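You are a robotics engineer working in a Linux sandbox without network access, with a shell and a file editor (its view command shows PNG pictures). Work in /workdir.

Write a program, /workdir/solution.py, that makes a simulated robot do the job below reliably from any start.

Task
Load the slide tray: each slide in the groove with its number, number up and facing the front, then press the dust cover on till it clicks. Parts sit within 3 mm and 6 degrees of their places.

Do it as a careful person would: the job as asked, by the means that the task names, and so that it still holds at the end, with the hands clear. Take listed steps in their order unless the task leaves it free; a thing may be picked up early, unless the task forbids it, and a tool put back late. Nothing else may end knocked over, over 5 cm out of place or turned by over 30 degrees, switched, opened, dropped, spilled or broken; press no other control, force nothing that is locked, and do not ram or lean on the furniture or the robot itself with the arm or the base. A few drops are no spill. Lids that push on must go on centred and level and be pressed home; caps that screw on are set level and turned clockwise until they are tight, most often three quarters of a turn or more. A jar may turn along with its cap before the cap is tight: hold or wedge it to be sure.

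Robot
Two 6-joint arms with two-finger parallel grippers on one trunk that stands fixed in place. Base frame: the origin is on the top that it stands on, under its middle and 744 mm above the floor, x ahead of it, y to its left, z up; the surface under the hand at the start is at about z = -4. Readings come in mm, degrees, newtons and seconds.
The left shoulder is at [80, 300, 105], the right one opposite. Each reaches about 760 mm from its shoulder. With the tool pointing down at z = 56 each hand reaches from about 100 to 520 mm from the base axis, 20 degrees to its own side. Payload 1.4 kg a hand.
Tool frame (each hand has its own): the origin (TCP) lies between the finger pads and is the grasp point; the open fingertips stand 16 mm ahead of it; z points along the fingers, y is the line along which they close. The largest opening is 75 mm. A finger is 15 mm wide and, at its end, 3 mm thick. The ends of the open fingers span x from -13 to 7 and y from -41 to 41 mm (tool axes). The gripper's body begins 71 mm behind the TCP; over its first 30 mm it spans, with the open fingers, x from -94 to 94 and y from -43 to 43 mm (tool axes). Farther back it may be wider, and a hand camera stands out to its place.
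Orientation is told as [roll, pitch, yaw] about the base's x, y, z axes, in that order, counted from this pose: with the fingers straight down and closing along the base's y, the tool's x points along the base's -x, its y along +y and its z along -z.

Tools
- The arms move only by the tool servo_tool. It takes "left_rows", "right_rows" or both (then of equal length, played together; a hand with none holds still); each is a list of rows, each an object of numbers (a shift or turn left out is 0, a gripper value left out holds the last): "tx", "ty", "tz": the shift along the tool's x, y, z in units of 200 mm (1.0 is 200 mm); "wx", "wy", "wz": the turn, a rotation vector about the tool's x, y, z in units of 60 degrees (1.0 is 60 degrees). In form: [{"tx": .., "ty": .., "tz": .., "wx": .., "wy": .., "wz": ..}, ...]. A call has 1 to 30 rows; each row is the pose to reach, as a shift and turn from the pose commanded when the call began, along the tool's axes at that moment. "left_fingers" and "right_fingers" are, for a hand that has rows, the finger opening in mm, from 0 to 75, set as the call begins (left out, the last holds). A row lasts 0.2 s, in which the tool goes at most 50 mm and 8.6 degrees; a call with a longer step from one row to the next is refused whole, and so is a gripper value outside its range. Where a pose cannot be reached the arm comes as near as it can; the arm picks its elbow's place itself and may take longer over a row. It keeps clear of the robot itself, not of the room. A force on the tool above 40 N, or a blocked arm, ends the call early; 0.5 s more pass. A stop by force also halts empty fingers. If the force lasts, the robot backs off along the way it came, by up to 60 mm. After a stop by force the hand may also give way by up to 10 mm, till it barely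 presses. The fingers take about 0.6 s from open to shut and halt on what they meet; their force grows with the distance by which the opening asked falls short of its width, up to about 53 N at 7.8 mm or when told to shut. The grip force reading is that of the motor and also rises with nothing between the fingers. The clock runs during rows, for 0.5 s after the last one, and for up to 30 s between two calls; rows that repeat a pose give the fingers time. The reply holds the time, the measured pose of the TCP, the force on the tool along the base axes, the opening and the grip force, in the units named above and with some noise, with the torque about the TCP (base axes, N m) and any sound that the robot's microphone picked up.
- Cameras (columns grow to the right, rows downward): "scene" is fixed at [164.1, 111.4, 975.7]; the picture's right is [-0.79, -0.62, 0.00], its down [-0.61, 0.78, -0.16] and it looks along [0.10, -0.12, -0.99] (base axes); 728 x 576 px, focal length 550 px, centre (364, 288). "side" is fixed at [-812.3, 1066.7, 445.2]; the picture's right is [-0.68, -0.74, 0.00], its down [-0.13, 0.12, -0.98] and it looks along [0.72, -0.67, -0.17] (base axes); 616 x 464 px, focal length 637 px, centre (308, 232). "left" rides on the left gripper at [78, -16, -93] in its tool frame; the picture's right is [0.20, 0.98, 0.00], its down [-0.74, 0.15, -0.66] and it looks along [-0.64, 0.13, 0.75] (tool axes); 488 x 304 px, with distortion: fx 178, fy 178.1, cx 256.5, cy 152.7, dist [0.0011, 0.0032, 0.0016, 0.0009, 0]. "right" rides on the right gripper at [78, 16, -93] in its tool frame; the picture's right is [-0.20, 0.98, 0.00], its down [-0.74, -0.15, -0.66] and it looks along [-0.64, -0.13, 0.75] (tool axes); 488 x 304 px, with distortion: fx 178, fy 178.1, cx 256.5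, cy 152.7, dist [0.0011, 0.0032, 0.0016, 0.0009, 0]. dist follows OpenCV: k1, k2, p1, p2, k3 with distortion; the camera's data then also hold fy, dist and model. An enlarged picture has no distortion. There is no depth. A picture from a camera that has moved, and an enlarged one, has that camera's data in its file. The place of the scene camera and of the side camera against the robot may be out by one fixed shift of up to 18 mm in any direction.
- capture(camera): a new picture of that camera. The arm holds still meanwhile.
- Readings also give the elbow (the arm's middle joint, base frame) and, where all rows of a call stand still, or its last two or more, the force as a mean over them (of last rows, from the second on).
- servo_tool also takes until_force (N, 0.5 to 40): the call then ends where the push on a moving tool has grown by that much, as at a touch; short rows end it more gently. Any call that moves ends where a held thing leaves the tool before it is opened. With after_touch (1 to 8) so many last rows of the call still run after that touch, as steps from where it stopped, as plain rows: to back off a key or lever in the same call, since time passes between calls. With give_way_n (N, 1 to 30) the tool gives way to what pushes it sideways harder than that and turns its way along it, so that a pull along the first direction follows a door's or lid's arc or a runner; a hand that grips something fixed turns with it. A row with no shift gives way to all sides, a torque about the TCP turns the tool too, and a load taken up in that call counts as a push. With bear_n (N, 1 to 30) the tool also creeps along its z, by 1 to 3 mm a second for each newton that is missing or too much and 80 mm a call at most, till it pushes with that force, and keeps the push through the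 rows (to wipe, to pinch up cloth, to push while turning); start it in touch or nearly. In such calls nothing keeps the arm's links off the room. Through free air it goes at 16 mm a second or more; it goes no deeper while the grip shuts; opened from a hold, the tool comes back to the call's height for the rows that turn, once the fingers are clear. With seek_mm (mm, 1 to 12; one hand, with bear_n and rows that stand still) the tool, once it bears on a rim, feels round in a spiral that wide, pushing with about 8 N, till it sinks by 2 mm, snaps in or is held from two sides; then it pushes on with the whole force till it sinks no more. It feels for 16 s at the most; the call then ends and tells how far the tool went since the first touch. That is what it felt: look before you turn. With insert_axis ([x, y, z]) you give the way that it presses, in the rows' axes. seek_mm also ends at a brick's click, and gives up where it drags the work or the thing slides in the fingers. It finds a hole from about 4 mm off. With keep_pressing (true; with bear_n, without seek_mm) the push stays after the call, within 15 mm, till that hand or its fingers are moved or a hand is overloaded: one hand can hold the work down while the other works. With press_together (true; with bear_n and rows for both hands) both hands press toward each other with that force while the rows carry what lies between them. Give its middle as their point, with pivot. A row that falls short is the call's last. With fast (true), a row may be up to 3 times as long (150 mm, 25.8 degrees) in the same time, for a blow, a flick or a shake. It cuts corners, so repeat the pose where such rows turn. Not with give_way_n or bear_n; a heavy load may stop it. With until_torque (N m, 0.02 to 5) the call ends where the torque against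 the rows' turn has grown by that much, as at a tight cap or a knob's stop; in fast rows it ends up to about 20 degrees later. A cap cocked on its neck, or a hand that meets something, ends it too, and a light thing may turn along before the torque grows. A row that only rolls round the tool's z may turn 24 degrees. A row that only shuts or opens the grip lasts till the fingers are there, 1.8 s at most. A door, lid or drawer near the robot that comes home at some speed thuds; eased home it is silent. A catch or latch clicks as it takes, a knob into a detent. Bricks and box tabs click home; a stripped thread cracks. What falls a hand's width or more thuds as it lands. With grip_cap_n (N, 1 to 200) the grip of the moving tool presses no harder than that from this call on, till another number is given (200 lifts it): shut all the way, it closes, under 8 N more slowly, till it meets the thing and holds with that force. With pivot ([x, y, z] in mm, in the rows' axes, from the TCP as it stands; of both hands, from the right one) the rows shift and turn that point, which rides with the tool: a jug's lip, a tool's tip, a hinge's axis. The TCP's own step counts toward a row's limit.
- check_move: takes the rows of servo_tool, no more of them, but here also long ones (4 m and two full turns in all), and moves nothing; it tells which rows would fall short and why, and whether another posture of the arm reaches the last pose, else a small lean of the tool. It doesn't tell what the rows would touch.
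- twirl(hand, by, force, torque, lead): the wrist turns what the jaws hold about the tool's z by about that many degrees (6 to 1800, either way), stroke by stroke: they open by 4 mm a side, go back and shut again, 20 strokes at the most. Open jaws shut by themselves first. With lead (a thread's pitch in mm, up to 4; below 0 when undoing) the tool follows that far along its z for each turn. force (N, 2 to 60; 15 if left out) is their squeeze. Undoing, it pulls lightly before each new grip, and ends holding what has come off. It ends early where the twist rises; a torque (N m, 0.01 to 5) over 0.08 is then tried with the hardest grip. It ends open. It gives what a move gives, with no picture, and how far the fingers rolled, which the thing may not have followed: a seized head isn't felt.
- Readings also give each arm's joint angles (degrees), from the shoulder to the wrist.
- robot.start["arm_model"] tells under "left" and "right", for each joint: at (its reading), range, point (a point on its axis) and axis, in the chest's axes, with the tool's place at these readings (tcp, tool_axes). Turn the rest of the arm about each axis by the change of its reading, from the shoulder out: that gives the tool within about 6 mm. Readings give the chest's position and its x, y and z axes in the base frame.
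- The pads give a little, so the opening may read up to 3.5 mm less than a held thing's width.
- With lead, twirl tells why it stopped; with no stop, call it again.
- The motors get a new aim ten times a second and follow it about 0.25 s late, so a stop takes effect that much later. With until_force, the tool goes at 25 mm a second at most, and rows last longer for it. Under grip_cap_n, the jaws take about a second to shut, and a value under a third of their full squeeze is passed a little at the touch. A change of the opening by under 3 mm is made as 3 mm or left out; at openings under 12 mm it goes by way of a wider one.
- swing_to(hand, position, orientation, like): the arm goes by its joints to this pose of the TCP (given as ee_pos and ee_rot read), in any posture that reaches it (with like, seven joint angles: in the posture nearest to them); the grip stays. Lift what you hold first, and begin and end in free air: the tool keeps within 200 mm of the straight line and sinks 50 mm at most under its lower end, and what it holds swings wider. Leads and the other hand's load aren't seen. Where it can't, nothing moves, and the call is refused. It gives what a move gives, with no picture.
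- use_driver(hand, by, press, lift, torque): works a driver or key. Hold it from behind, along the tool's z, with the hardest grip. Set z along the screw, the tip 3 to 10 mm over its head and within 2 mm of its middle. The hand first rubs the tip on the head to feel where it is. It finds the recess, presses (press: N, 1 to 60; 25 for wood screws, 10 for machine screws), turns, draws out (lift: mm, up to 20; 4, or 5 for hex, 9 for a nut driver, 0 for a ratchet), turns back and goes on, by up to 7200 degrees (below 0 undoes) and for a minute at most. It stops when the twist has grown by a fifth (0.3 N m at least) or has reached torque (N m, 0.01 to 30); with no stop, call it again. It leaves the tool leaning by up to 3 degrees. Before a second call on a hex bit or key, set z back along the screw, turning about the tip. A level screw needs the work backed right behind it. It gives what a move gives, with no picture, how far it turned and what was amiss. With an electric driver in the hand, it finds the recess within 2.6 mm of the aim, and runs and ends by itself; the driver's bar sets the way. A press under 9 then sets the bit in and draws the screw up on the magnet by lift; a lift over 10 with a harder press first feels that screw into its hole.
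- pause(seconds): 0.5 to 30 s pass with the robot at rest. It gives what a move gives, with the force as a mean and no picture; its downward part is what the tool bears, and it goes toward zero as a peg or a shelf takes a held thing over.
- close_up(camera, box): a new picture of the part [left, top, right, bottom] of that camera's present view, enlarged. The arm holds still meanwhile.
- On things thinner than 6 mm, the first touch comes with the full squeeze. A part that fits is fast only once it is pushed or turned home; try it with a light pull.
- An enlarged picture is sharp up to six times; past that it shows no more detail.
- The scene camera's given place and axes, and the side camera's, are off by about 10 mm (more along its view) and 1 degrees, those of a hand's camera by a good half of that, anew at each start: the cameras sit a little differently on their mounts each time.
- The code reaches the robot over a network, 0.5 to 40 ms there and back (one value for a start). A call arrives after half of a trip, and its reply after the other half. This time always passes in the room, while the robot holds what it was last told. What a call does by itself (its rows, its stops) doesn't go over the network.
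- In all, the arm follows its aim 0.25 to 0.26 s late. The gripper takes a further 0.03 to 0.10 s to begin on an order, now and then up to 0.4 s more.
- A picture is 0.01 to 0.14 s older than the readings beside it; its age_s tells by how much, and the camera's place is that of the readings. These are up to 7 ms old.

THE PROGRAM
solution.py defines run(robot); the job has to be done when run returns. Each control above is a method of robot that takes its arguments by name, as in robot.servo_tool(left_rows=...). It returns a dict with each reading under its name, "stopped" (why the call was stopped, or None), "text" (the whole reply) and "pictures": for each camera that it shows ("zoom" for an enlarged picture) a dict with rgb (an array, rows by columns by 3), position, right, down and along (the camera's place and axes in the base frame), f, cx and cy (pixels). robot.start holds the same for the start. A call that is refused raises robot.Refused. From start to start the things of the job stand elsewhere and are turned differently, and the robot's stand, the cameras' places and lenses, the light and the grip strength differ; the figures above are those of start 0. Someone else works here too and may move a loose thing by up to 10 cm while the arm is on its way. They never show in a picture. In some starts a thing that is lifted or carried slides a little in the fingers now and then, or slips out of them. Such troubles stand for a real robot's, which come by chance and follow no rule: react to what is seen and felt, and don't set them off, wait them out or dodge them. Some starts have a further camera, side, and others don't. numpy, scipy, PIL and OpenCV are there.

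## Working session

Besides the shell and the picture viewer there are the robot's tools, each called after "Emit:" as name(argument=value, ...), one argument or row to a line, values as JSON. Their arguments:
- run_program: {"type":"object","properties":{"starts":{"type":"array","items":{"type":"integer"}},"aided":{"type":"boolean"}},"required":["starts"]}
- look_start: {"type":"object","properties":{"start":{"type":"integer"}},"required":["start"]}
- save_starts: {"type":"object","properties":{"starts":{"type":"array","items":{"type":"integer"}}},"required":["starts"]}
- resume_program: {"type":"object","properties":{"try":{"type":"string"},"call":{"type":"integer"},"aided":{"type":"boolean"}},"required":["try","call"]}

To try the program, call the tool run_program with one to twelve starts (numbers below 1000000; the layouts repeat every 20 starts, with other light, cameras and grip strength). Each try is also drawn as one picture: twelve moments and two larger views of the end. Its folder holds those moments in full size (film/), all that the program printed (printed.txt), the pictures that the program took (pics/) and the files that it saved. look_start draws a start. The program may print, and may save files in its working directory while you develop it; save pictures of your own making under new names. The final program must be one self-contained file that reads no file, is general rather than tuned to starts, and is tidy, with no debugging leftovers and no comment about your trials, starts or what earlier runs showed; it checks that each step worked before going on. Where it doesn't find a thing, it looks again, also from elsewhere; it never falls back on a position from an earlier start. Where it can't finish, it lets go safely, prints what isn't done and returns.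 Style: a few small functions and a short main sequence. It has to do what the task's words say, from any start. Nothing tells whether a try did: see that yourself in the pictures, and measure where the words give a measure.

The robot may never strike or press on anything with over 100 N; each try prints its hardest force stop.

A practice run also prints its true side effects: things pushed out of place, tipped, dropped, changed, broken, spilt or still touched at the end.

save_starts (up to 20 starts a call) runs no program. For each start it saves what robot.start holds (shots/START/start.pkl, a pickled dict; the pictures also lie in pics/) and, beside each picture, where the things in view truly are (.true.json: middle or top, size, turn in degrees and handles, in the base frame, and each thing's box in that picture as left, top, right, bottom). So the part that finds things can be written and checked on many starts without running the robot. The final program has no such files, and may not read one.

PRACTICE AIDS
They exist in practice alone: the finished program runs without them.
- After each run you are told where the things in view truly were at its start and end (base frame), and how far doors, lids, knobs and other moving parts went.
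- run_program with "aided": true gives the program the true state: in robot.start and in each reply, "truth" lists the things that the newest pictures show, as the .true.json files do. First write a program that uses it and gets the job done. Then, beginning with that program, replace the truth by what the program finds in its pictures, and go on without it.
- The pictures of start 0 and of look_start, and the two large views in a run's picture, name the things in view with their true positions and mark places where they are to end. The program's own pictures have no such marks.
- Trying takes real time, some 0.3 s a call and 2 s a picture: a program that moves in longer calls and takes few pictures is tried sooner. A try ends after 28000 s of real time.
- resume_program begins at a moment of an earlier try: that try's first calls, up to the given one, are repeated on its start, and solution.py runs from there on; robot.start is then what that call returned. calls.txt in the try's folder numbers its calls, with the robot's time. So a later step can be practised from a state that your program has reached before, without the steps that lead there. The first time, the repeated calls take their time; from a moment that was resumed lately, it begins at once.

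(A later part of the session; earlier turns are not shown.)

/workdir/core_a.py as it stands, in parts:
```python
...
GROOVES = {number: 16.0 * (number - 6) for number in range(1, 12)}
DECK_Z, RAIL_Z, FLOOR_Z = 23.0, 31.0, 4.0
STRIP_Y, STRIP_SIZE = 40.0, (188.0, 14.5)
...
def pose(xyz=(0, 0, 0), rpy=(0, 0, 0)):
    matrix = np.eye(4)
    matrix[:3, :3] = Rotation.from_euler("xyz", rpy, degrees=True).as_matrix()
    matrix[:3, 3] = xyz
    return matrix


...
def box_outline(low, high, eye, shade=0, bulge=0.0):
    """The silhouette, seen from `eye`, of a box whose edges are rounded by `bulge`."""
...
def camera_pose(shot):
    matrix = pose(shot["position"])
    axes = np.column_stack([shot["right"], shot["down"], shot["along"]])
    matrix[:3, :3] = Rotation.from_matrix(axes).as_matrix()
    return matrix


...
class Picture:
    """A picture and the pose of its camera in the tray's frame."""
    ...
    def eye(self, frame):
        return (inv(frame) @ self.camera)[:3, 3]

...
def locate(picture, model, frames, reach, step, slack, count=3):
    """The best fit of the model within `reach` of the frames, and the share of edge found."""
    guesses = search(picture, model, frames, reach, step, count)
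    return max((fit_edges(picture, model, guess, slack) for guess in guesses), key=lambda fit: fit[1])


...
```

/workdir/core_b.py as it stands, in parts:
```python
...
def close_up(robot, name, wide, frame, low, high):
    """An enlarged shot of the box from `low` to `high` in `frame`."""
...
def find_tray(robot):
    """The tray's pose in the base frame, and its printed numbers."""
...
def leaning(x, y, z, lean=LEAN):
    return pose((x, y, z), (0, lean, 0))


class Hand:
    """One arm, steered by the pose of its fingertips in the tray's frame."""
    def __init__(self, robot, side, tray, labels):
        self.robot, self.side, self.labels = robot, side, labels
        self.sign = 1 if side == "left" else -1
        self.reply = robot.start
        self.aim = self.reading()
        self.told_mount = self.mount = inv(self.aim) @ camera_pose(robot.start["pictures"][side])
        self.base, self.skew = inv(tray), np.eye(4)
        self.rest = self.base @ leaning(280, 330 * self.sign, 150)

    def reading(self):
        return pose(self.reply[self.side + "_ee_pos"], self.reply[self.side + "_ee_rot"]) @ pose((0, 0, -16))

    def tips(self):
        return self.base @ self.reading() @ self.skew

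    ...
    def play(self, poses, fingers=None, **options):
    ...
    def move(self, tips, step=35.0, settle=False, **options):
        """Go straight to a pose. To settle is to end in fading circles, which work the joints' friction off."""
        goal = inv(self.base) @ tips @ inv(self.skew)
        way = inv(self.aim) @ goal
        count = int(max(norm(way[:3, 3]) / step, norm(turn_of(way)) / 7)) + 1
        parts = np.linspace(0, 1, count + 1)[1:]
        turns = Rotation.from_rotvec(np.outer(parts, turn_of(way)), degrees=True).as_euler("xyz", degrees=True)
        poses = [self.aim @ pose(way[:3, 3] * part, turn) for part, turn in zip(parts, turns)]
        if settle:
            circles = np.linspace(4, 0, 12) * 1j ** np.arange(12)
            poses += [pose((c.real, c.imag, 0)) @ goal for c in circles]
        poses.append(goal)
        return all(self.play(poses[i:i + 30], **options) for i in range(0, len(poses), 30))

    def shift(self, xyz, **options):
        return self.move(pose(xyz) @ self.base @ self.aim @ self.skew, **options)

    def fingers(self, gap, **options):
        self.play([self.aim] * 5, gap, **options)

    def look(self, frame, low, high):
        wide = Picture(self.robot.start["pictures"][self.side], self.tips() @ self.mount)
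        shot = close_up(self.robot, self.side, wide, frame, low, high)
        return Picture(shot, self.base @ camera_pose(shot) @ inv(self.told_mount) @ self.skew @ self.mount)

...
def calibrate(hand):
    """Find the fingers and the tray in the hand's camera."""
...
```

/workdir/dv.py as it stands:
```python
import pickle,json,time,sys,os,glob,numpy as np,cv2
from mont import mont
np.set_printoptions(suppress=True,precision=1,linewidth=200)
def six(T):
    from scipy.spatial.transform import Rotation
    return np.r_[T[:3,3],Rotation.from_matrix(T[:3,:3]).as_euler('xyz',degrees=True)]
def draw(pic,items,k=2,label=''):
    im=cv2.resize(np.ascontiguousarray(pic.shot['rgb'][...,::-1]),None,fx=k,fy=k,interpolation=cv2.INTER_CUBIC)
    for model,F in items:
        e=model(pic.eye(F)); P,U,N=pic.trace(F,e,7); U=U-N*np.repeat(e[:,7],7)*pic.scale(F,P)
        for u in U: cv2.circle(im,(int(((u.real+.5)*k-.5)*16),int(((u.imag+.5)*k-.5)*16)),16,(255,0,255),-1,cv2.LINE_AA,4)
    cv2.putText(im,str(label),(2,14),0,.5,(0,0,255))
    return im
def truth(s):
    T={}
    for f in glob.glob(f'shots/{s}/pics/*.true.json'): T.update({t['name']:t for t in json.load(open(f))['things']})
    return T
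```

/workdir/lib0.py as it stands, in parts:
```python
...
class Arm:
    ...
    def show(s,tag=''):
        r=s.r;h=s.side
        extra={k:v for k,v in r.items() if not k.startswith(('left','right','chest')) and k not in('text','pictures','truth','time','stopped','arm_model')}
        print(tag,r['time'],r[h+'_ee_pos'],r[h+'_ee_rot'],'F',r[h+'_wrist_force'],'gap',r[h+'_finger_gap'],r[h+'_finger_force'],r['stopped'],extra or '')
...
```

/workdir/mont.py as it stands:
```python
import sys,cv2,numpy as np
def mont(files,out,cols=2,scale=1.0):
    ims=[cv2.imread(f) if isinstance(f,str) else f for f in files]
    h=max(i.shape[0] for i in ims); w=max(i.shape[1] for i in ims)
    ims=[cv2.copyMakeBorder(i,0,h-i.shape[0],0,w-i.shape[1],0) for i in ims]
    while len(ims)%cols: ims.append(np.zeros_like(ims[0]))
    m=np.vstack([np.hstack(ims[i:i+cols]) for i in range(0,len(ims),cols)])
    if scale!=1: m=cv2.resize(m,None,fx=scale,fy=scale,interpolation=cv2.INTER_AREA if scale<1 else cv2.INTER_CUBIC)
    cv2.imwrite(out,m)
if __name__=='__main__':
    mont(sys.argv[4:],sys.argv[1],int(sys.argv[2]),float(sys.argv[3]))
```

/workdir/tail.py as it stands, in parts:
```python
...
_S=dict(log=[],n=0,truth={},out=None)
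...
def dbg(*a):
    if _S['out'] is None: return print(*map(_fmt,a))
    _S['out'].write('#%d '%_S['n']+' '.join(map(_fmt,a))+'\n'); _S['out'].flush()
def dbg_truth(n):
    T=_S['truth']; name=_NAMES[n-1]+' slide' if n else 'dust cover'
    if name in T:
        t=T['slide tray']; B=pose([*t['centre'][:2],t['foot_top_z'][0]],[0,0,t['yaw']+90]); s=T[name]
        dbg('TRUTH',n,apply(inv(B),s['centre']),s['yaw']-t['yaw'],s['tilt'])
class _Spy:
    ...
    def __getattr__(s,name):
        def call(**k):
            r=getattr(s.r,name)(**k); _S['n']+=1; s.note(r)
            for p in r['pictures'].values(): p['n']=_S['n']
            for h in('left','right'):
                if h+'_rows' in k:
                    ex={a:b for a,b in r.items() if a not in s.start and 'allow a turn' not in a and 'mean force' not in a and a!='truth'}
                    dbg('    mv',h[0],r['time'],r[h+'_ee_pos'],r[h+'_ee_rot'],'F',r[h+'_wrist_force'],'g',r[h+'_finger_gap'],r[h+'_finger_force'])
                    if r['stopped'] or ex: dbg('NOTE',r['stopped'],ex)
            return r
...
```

View /workdir/runs/007_start2/film.png

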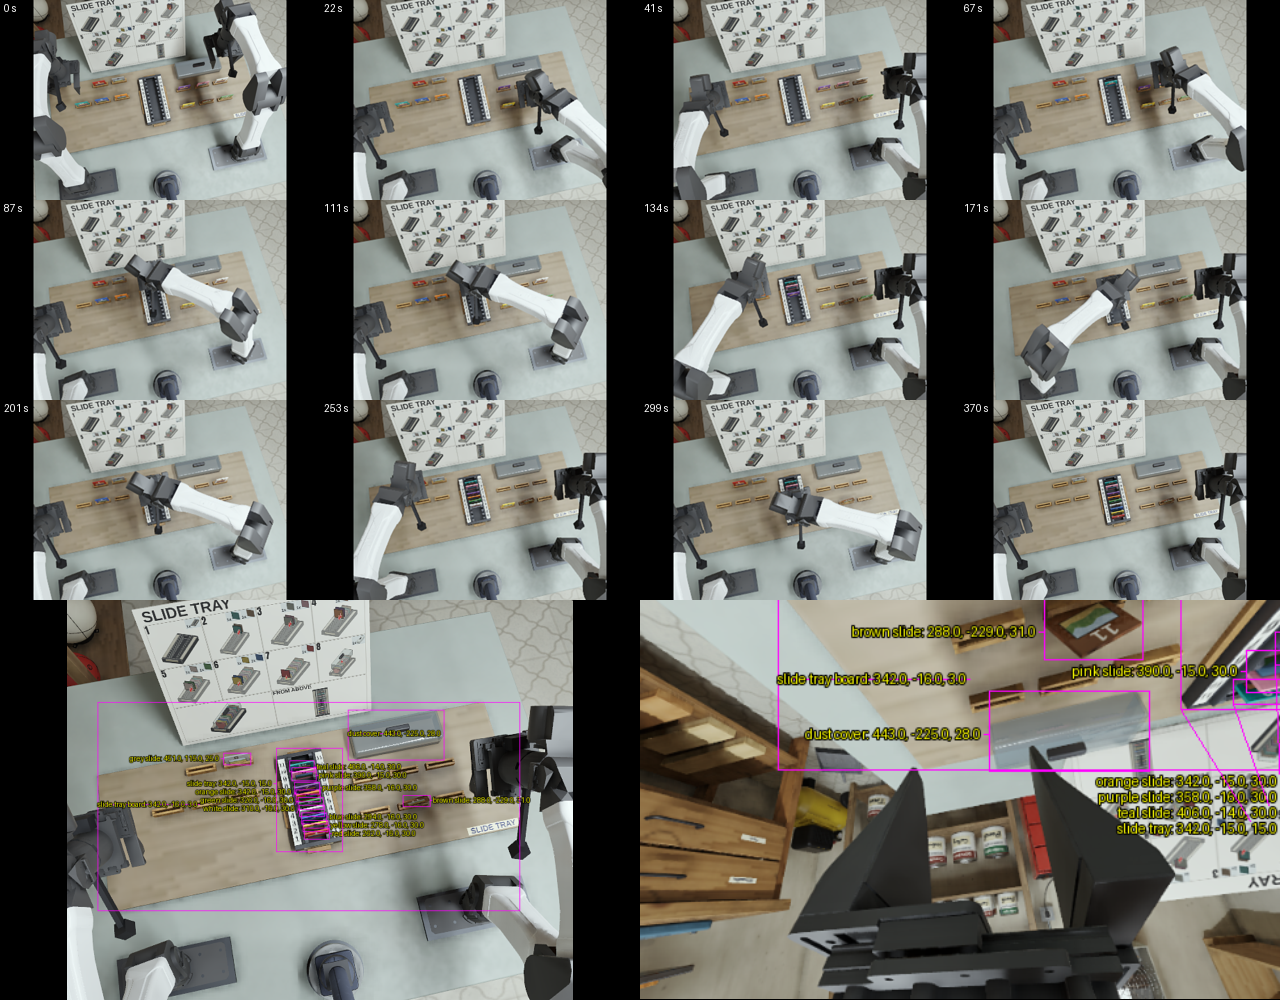

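```bash
cd /workdir; python3 - <<'E'
s=open('core_b.py').read()
s=s.replace('''        self.told_mount = self.mount = inv(self.aim) @ camera_pose(robot.start["pictures"][side])''','''        self.lens = robot.capture(camera=side)["pictures"][side]
        self.told_mount = self.mount = inv(self.aim) @ camera_pose(self.lens)''')
s=s.replace('Picture(self.robot.start["pictures"][self.side],','Picture(self.lens,')
s=s.replace('''        return all(self.play(poses[i:i + 30], **options) for i in range(0, len(poses), 30))
''','''        arrived = all(self.play(poses[i:i + 30], **options) for i in range(0, len(poses), 30))
        if settle:
            self.aim = self.reading()
        return arrived
''')
open('core_b.py','w').write(s)
s=open('core_a.py').read().replace('23.0, 31.0, 4.0','23.0, 31.0, 5.0'); open('core_a.py','w').write(s)
s=open('tail.py').read()
s=s.replace("for p in r['pictures'].values(): p['n']=_S['n']","for p in r['pictures'].values():\n                p['n']=_S['n']; _S['np']=_S.get('np',0)+1; _S['log'].append(dict(n=_S['n'],k=_S['np'],shot={a:b for a,b in p.items() if a!='rgb'},truth=dict(_S['truth'])))")
s+='''
_P=Picture.__init__
def _init(s,shot,camera):
    _P(s,shot,camera); _S['log'].append(dict(n=shot.get('n',0),cam0=camera))
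Picture.__init__=_init
'''
open('tail.py','w').write(s)
open('dv.py','a').write('''
class Run:
    def __init__(s,d):
        s.d=d=sorted(glob.glob('runs/'+d))[-1]; s.log=pickle.load(open(d+'/fits.pkl','rb'))
        n=sum('shot' in l for l in s.log)
        s.files=sorted(glob.glob(d+'/pics/*.png'),key=lambda f:int(os.path.basename(f).split('_')[0]))[-n:]
    def shot(s,n):
        l=[l for l in s.log if l['n']==n and 'shot' in l][0]
        return dict(l['shot'],rgb=cv2.imread(s.files[l['k']-1])[...,::-1].copy())
    def fits(s,n): return [l for l in s.log if l['n']==n and 'F' in l]
    def cam(s,n):
        f=s.fits(n)
        return f[-1]['camera'] if f else [l for l in s.log if l['n']==n and 'cam0' in l][0]['cam0']
    def ns(s): return [l['n'] for l in s.log if 'shot' in l]
    def truth(s,n): return [l for l in s.log if l['n']==n and 'shot' in l][0]['truth']
''')
E
cat > show.py <<'E'
from dv import *
from core_a import *
# show.py cols scale run:n,n,n ...   (n with trailing r: raw)
ims=[];k=float(sys.argv[2])
for a in sys.argv[3:]:
    d,ns=a.split(':'); R=Run(d)
    for n in (ns.split(',') if ns else map(str,R.ns())):
        raw=n.endswith('r'); n=int(n.rstrip('r')); f=[] if raw else sorted(R.fits(n),key=lambda l:-l['q'])[:1]
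        im=draw(Picture(R.shot(n),R.cam(n) if f else np.eye(4)),[((lambda e,l=l:l['edges']),l['F']) for l in f],k,f'{d}:{n}')
        ims.append(cv2.resize(im,None,fx=488*k/im.shape[1],fy=488*k/im.shape[1],interpolation=cv2.INTER_AREA))
mont(ims,'v/a.png',int(sys.argv[1]))
E
cat > x.py <<'E'

def run(robot):
    tray, labels = find_tray(robot)
    hand = Hand(robot, "right", tray, labels)
    calibrate(hand)
    sh=robot.capture(camera='side')['pictures']['side']; side=Picture(sh,inv(tray)@camera_pose(sh))
    cover=pose((105,-213,0))
    hand.move(cover@leaning(-100,0,170,-25),settle=True); hand.look(cover,(-60,-120,0),(60,120,56))
    hand.move(cover@leaning(-10,0,100),settle=True); hand.look(cover,(-40,-105,0),(40,105,56))
    hand.move(cover@leaning(0,0,70),settle=True); p=hand.look(cover,(-20,-45,40),(20,45,60))
    def handle_edges(eye): return box_outline((-6,-25,42),(6,25,56),eye,-1,2)
    cover,q=locate(p,handle_edges,[cover],(14,14,8),2,(5,5,5,1,1,3)); dbg('handle',cover,q)
    G=leaning(0,0,46)
    hand.move(cover@G,step=8); hand.look(cover,(-20,-45,40),(20,45,60))
    hand.fingers(0,grip_cap_n=200); hand.look(cover,(-20,-45,40),(20,45,60))
    hand.shift((0,0,70),step=15); hand.look(hand.tips()@inv(G),(-40,-105,0),(40,105,56)); dbg_truth(0)
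    at=lambda z:pose((0,0,z),(0,0,90))
    hand.move(pose((0,-150,0))@at(70)@G)
    hand.move(at(66)@G,settle=True); hand.look(at(0),(-60,-105,20),(40,105,110)); dbg_truth(0)
    close_up(robot,'side',side,at(66),(-40,-100,-40),(40,100,50))
    left=Hand(robot,'left',tray,labels)
    left.move(pose((-60,120,45),(0,-45,-60)))
    left.look(at(66),(-40,-100,-40),(40,100,50))
    hand.shift((0,0,50))
    left.look(at(116),(-40,30,-10),(40,105,50))
    left.look(at(116),(10,70,-10),(40,105,20))
E
cat core_a.py core_b.py x.py tail.py > solution.py
```

```text
(no output)
```

Emit:
resume_program(
  try="007_start2",
  call=249,
  aided=true,
)

```text
start 2: the program ran to its end; ended at 403 s after 29 calls; force stops 0; side effects: show cover is still touched; picture: runs/008_start2/film.png
truly, at the start (base frame, mm): red slide middle [450.0, 195.0, 25.0], turned -90.0 degrees; yellow slide middle [287.0, -146.0, 25.0], turned -90.0 degrees; blue slide middle [375.0, 195.0, 25.0], turned -90.0 degrees; white slide middle [363.0, -306.0, 25.0], turned -90.0 degrees; green slide middle [288.0, -306.0, 25.0], turned -90.0 degrees; orange slide middle [376.0, 115.0, 25.0], turned -90.0 degrees; purple slide middle [362.0, -146.0, 25.0], turned -90.0 degrees; grey slide middle [451.0, 115.0, 25.0], turned -90.0 degrees; pink slide middle [363.0, -226.0, 25.0], turned -90.0 degrees; teal slide middle [375.0, 275.0, 25.0], turned -90.0 degrees; brown slide middle [288.0, -226.0, 25.0], turned -90.0 degrees; dust cover middle [443.0, -225.0, 28.0], turned 0.0 degrees; slide tray middle [342.0, -16.0, 15.0], turned -90.0 degrees; slide tray board middle [342.0, -16.0, 3.0], turned -90.0 degrees; slide tray leaflet middle [613.0, 18.0, 124.0], turned -90.0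 degrees
truly, at the end (base frame, mm): red slide middle [262.0, -16.0, 30.0], turned -89.0 degrees; yellow slide middle [278.0, -16.0, 30.0], turned -89.0 degrees; blue slide middle [294.0, -16.0, 30.0], turned -89.0 degrees; white slide middle [310.0, -16.0, 30.0], turned -89.0 degrees; green slide middle [326.0, -16.0, 30.0], turned -89.0 degrees; orange slide middle [342.0, -15.0, 30.0], turned -90.0 degrees; purple slide middle [358.0, -16.0, 30.0], turned -89.0 degrees; grey slide middle [451.0, 115.0, 25.0], turned -90.0 degrees; pink slide middle [390.0, -15.0, 30.0], turned -89.0 degrees; teal slide middle [406.0, -14.0, 30.0], turned -89.0 degrees; brown slide middle [288.0, -229.0, 31.0], turned -89.0 degrees; dust cover middle [341.0, -23.0, 138.0], turned 91.0 degrees; slide tray middle [342.0, -15.0, 15.0], turned -89.0 degrees; slide tray board middle [342.0, -16.0, 3.0], turned -90.0 degrees; slide tray leaflet middle [613.0, 18.0, 124.0], turned -90.0 degrees
```

```bash
cd /workdir; d=$(ls -d runs/* | tail -1); cat $d/dbg.txt; python3 -c "
from dv import *
print(Run('008*').ns())"
```

```text
#2 tray [347.4 -10.5 -7.5 0.2 1.0 0.3] 1.00
#4     mv r 373.90 [271.7, -50.1, 152.1] [0.5, -24.8, 0.8] F [-0.7, -1.1, -0.3] g 75.00 0.00
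#5 fingers [-8.2 -0.4 -2.1 -0.2 0.0 -0.2] 0.93
#6 strips [-15.2 11.8 -4.7 1.5 -4.4 -1.5] 0.54
#6 bearings [7.3 -0.8 -0.6] [-3.4 -1.8 0.5]
#8     mv r 379.20 [341.4, -221.7, 185.5] [3.5, -23.1, 0.1] F [0.8, 0.6, -0.2] g 75.00 0.00
#10     mv r 383.10 [427.6, -222.4, 114.7] [3.8, -28.1, -0.3] F [2.4, 0.4, -0.5] g 75.00 0.10
#12     mv r 386.50 [438.3, -224.4, 84.8] [3.7, -28.1, -0.4] F [0.0, 0.1, 0.4] g 75.00 0.10
#13 handle [106.3 -215.3 0.2 -0.7 -0.4 0.1] 0.83
#14     mv r 388.10 [441.7, -223.5, 64.6] [3.2, -28.5, 0.1] F [-0.4, 0.3, 0.7] g 75.00 0.10
#16     mv r 389.90 [441.3, -223.4, 63.9] [3.2, -28.6, 0.4] F [0.5, -0.4, 0.0] g 49.30 57.10
#18     mv r 391.60 [437.9, -224.3, 122.6] [2.8, -27.2, 0.6] F [0.5, -0.8, -1.3] g 49.30 56.90
#19 TRUTH 0 [93.3 -213.7 86.0] 89.00 1
#20     mv r 395.00 [340.6, -169.6, 128.5] [4.0, -27.4, 89.5] F [-0.9, -0.5, -1.7] g 49.30 56.70
#21     mv r 399.10 [340.6, -16.9, 124.7] [3.8, -27.6, 90.0] F [0.2, -0.7, -0.4] g 49.30 56.80
#22 TRUTH 0 [-0.1 -7.0 87.0] 180.00 4
#25     mv l 401.90 [281.0, 119.5, 59.9] [0.1, -45.3, -59.5] F [-0.3, -0.1, 0.5] g 62.30 0.10
#27     mv r 403.10 [339.9, -18.9, 175.4] [3.7, -27.7, 90.0] F [-1.9, -0.7, -2.1] g 49.30 57.20
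[1, 2, 3, 5, 6, 7, 9, 11, 13, 15, 17, 19, 22, 23, 24, 26, 28, 29]
```

```bash
cd /workdir; python3 show.py 3 1.3 '008*:9,13,17,19,22,23,26,28,29'
```

```text
(no output)
```

View /workdir/v/a.png

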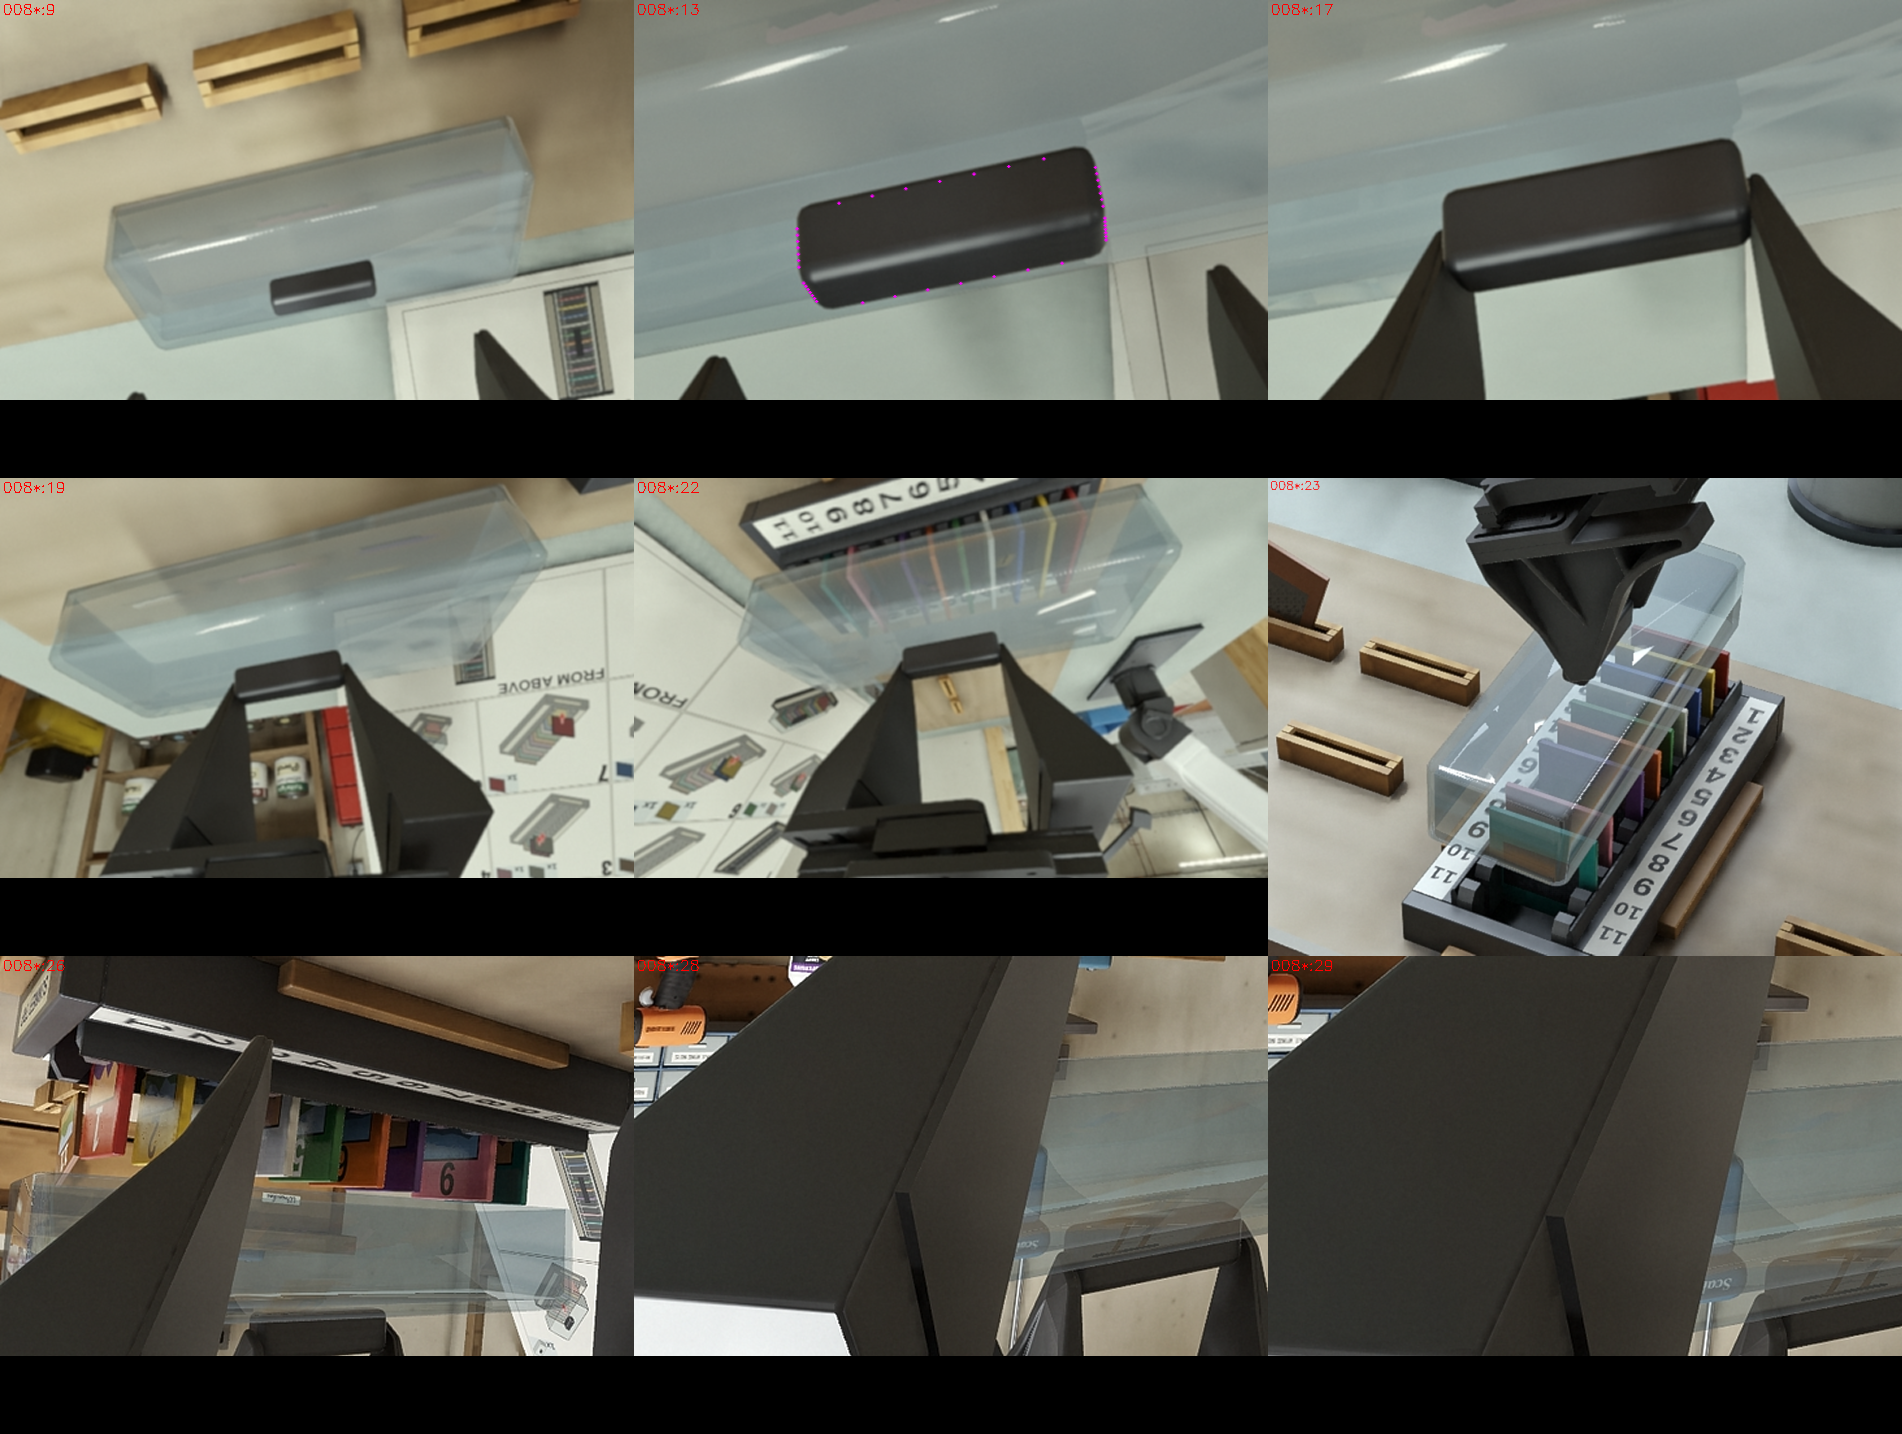

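```bash
cd /workdir && ls && cat core_a.py
```

```text
core_a.py
core_b.py
dv.py
ik.py
lib0.py
m1.py
m2.py
m3.py
m4.py
m5.py
mont.py
pics
runs
sh.py
shots
show.py
solution.py
start0
t1.py
t2.py
tail.py
v
x.py
import itertools

import cv2
import numpy as np
from numpy.linalg import inv, norm
from scipy.ndimage import maximum_filter
from scipy.optimize import least_squares
from scipy.spatial.transform import Rotation

# The kit (mm).
GROOVES = {number: 16.0 * (number - 6) for number in range(1, 12)}
DECK_Z, RAIL_Z, FLOOR_Z = 23.0, 31.0, 5.0
STRIP_Y, STRIP_SIZE = 40.0, (188.0, 14.5)
SLIDE_SIZE = (3.0, 50.0, 50.0)
LABEL_SCALE = 3


class Trouble(Exception):
    """A step did not work."""


# ---------------------------------------------------------------- geometry

def pose(xyz=(0, 0, 0), rpy=(0, 0, 0)):
    matrix = np.eye(4)
    matrix[:3, :3] = Rotation.from_euler("xyz", rpy, degrees=True).as_matrix()
    matrix[:3, 3] = xyz
    return matrix


def apply(frame, points):
    return np.asarray(points, float) @ frame[:3, :3].T + frame[:3, 3]


def turn_of(frame):
    return Rotation.from_matrix(frame[:3, :3]).as_rotvec(degrees=True)


def grid(reach, step):
    """Shifts up to `reach` along x, y and z, shaped (nx, ny, nz, 3)."""
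    axes = [np.arange(-round(r / step), round(r / step) + 1) * step for r in reach]
    return np.stack(np.meshgrid(*axes, indexing="ij"), -1)


def chain(corners, shade=0, bulge=0.0):
    """Edges through corners that run anticlockwise round a patch, as the camera sees it."""
    return np.array([[*a, *b, shade, bulge] for a, b in zip(corners, corners[1:])], float)


def box_outline(low, high, eye, shade=0, bulge=0.0):
    """The silhouette, seen from `eye`, of a box whose edges are rounded by `bulge`."""
    ends = np.array([np.add(low, bulge), np.subtract(high, bulge)])
    edges = set()
    for axis, end in itertools.product(range(3), (0, 1)):
        if (eye[axis] - ends[end, axis]) * (end - 0.5) > 0:
            ring = [(end, 0, 0), (end, 1, 0), (end, 1, 1), (end, 0, 1), (end, 0, 0)]
            ring = [tuple(ends[np.roll(c, axis), range(3)]) for c in ring[::2 * end - 1]]
            edges |= set(zip(ring, ring[1:]))
    return np.array([[*a, *b, shade, bulge] for a, b in edges if (b, a) not in edges])


def strip_edges(eye):
    x, y = np.divide(STRIP_SIZE, 2)
    ring = np.array([(-x, -y, 0), (x, -y, 0), (x, y, 0), (-x, y, 0), (-x, -y, 0)])
    return np.vstack([chain(ring + (0, side, DECK_Z), 1) for side in (STRIP_Y, -STRIP_Y)])


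def slide_edges(eye, above=0.0):
    y, low, high = 18.6, max(above, 10.4), 34.6
    window = chain([(-1.5, -y, low), (-1.5, -y, high), (-1.5, y, high), (-1.5, y, low), (-1.5, -y, low)], -1)
    edges = np.vstack([box_outline((-1.5, -25, above), (1.5, 25, 50), eye, bulge=0.5), window])
    return edges[edges[:, [2, 5]].max(1) > above + 1] if above else edges


def standing_edges(eye):
    return slide_edges(eye, above=16.0)


FINGER = np.array([[(-5.2, 2.5, 2), (-6.3, 4.5, 16)], [(24, 0, 22), (10, 0, 4)], [(-5, 0.8, 0), (-5, 2, 0)]])


def finger_edges(gap):
    left = FINGER + (0, gap / 2, 0)
    right = left * (1, -1, 1)
    return np.vstack([chain(line, -1) for line in [*left[:, ::-1], *right]])


# ---------------------------------------------------------------- vision

def camera_pose(shot):
    matrix = pose(shot["position"])
    axes = np.column_stack([shot["right"], shot["down"], shot["along"]])
    matrix[:3, :3] = Rotation.from_matrix(axes).as_matrix()
    return matrix


def sample(image, pixels, how=cv2.INTER_CUBIC):
    """The image's values at pixels given as complex numbers, column + i row."""
    return cv2.remap(image, np.float32(pixels.real), np.float32(pixels.imag), how)


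class Picture:
    """A picture and the pose of its camera in the tray's frame."""

    def __init__(self, shot, camera):
        self.shot, self.camera = shot, camera
        self.grey = np.float32(shot["rgb"]).mean(2)
        smooth = cv2.GaussianBlur(np.float32(shot["rgb"]), (0, 0), 0.7)
        self.slopes = [cv2.Sobel(smooth, -1, *order, scale=1 / 8) for order in ((1, 0), (0, 1))]

    def pixels(self, frame, points):
        x, y, z = np.moveaxis(apply(inv(self.camera) @ frame, points), -1, 0)
        centre = complex(self.shot["cx"] - 0.5, self.shot["cy"] - 0.5)
        return centre + self.shot["f"] * (x + 1j * y) / np.maximum(z, 1)

    def eye(self, frame):
        return (inv(frame) @ self.camera)[:3, 3]

    def scale(self, frame, points=(0, 0, 0)):
        """Pixels per mm."""
        return self.shot["f"] / np.maximum(apply(inv(self.camera) @ frame, points)[..., 2], 1)

    def shows(self, pixels):
        rows, columns = self.grey.shape
        return (abs(pixels.real - columns / 2) < columns / 2 - 2) & (abs(pixels.imag - rows / 2) < rows / 2 - 2)

    def trace(self, frame, edges, count, shifts=0.0):
        """Points along the edges, their pixels, and the inward normals there."""
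        along = (np.arange(count)[:, None] + 1) / (count + 1)
        span = edges[:, None, 3:6] - edges[:, None, :3]
        points = (edges[:, None, :3] + along * span).reshape(-1, 3) + shifts
        pixels = self.pixels(frame, points)
        ahead = self.pixels(frame, points + 0.01 * np.repeat(span[:, 0], count, 0)) - pixels
        return points, pixels, -1j * np.exp(1j * np.angle(ahead))


def solve_pose(picture, frame, guess, slack, points, pixels, normals, noise):
    """The pose near `guess` that brings the points onto the pixels, along the normals."""
    def misses(change):
        moved = frame @ pose(change[:3], change[3:])
        miss = ((picture.pixels(moved, points) - pixels) / normals).real / noise
        drift = inv(guess) @ moved
        return np.r_[np.sign(miss) * np.sqrt(np.log1p(miss ** 2)), np.r_[drift[:3, 3], turn_of(drift)] / slack]

    change = least_squares(misses, np.zeros(6), method="lm", xtol=1e-4, ftol=1e-4).x
    return frame @ pose(change[:3], change[3:]), abs(misses(change)[:-6]) < 1.3


def edge_scores(picture, model, frame, shifts, step):
    """How well the model's edges lie along the picture's, for each shift of it."""
    slope = picture.slopes[0] + 1j * picture.slopes[1]
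    field = (slope ** 2).sum(2) / ((abs(slope) ** 2).sum(2) + 60)
    field = cv2.GaussianBlur(np.dstack([field.real, field.imag]), (0, 0), 0.4 * step * picture.scale(frame))
    edges, scores = model(picture.eye(frame)), []
    for layer in shifts.reshape(len(shifts), -1, 1, 3):
        _, pixels, normals = picture.trace(frame, edges, 5, layer)
        seen = sample(field, pixels, cv2.INTER_LINEAR) @ (1, 1j)
        scores.append((seen / normals ** 2).real.mean(1))
    return np.reshape(scores, shifts.shape[:3])


def search(picture, model, frames, reach, step, count=1):
    """The likeliest poses of the model within `reach` of any of the frames."""
    shifts, found = grid(reach, step), []
    for frame in frames:
        scores = edge_scores(picture, model, frame, shifts @ frame[:3, :3], step)
        peaks = scores == maximum_filter(scores, 5)
        found += [(score, shift, frame) for score, shift in zip(scores[peaks], shifts[peaks])]
    found.sort(key=lambda entry: -entry[0])
    return [pose(shift) @ frame for _, shift, frame in found[:count]]


def fit_edges(picture, model, guess, slack):
    """Snap the model onto the picture's edges. Gives its pose and the share of edge found."""
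    frame, count = guess, 12
    for reach in (3.0, 2.0, 1.2, 0.8):
        edges = model(picture.eye(frame))
        shade, bulge = np.repeat(edges[:, 6:], count, 0).T
        points, pixels, normals = picture.trace(frame, edges, count)
        scale = picture.scale(frame, points)
        steps = np.linspace(-1, 1, 61)
        offsets = np.outer(np.maximum(reach * scale, 2), steps)
        probes = pixels[:, None] + normals[:, None] * (offsets - (bulge * scale)[:, None])
        slope = sum(sample(s, probes) * n[:, None, None] for s, n in zip(picture.slopes, (normals.real, normals.imag)))
        strength = norm(slope, axis=2) * (shade[:, None] * slope.sum(2) >= 0)
        best = (strength * (1 - 0.5 * steps ** 2)).argmax(1)
        each = np.arange(len(best))
        seen = (strength[each, best] > 4) & (abs(steps[best]) < 1) & picture.shows(pixels)
        targets = pixels + normals * offsets[each, best]
        frame, fits = solve_pose(picture, frame, guess, slack, points[seen], targets[seen], normals[seen], 0.6 * reach)
    return frame, fits.sum() / len(points)


def locate(picture, model, frames, reach, step, slack, count=3):
    """The best fit of the model within `reach` of the frames, and the share of edge found."""
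    guesses = search(picture, model, frames, reach, step, count)
    return max((fit_edges(picture, model, guess, slack) for guess in guesses), key=lambda fit: fit[1])


def deck_patch(picture, frame, x, y, half):
    """The tray's deck round (x, y), as seen from straight above."""
    points = grid((half, half, 0), 1 / LABEL_SCALE)[:, :, 0] + (x, y, DECK_Z)
    return sample(picture.grey, picture.pixels(frame, points))


def sight_tray(picture, labels, reach, slack=(15, 15, 15, 3, 3, 3)):
    """The camera's pose by the numbers on the tray, or None if too few of them show."""
    frame = np.eye(4)
    for reach in (reach, 5, 2):
        points, found = [], []
        for (x, y), label in labels.items():
            match = cv2.matchTemplate(deck_patch(picture, frame, x, y, 8 + reach), label, cv2.TM_CCOEFF_NORMED)
            _, best, _, at = cv2.minMaxLoc(cv2.resize(match, None, fx=5, fy=5, interpolation=cv2.INTER_CUBIC))
            dy, dx = (np.array(at) - 2) / (5 * LABEL_SCALE) - reach
            pixel = picture.pixels(frame, (x + dx, y + dy, DECK_Z))
            if best > 0.65 and picture.shows(pixel):
                points += [(x, y, DECK_Z)] * 2
                found += [pixel] * 2
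        if len(points) < 10:
            return None
        normals = np.resize([1, 1j], len(points))
        frame, fits = solve_pose(picture, frame, np.eye(4), slack, points, np.array(found), normals, 0.2 * reach)
    return inv(frame) @ picture.camera if fits.reshape(-1, 2).all(1).sum() >= 5 else None
```

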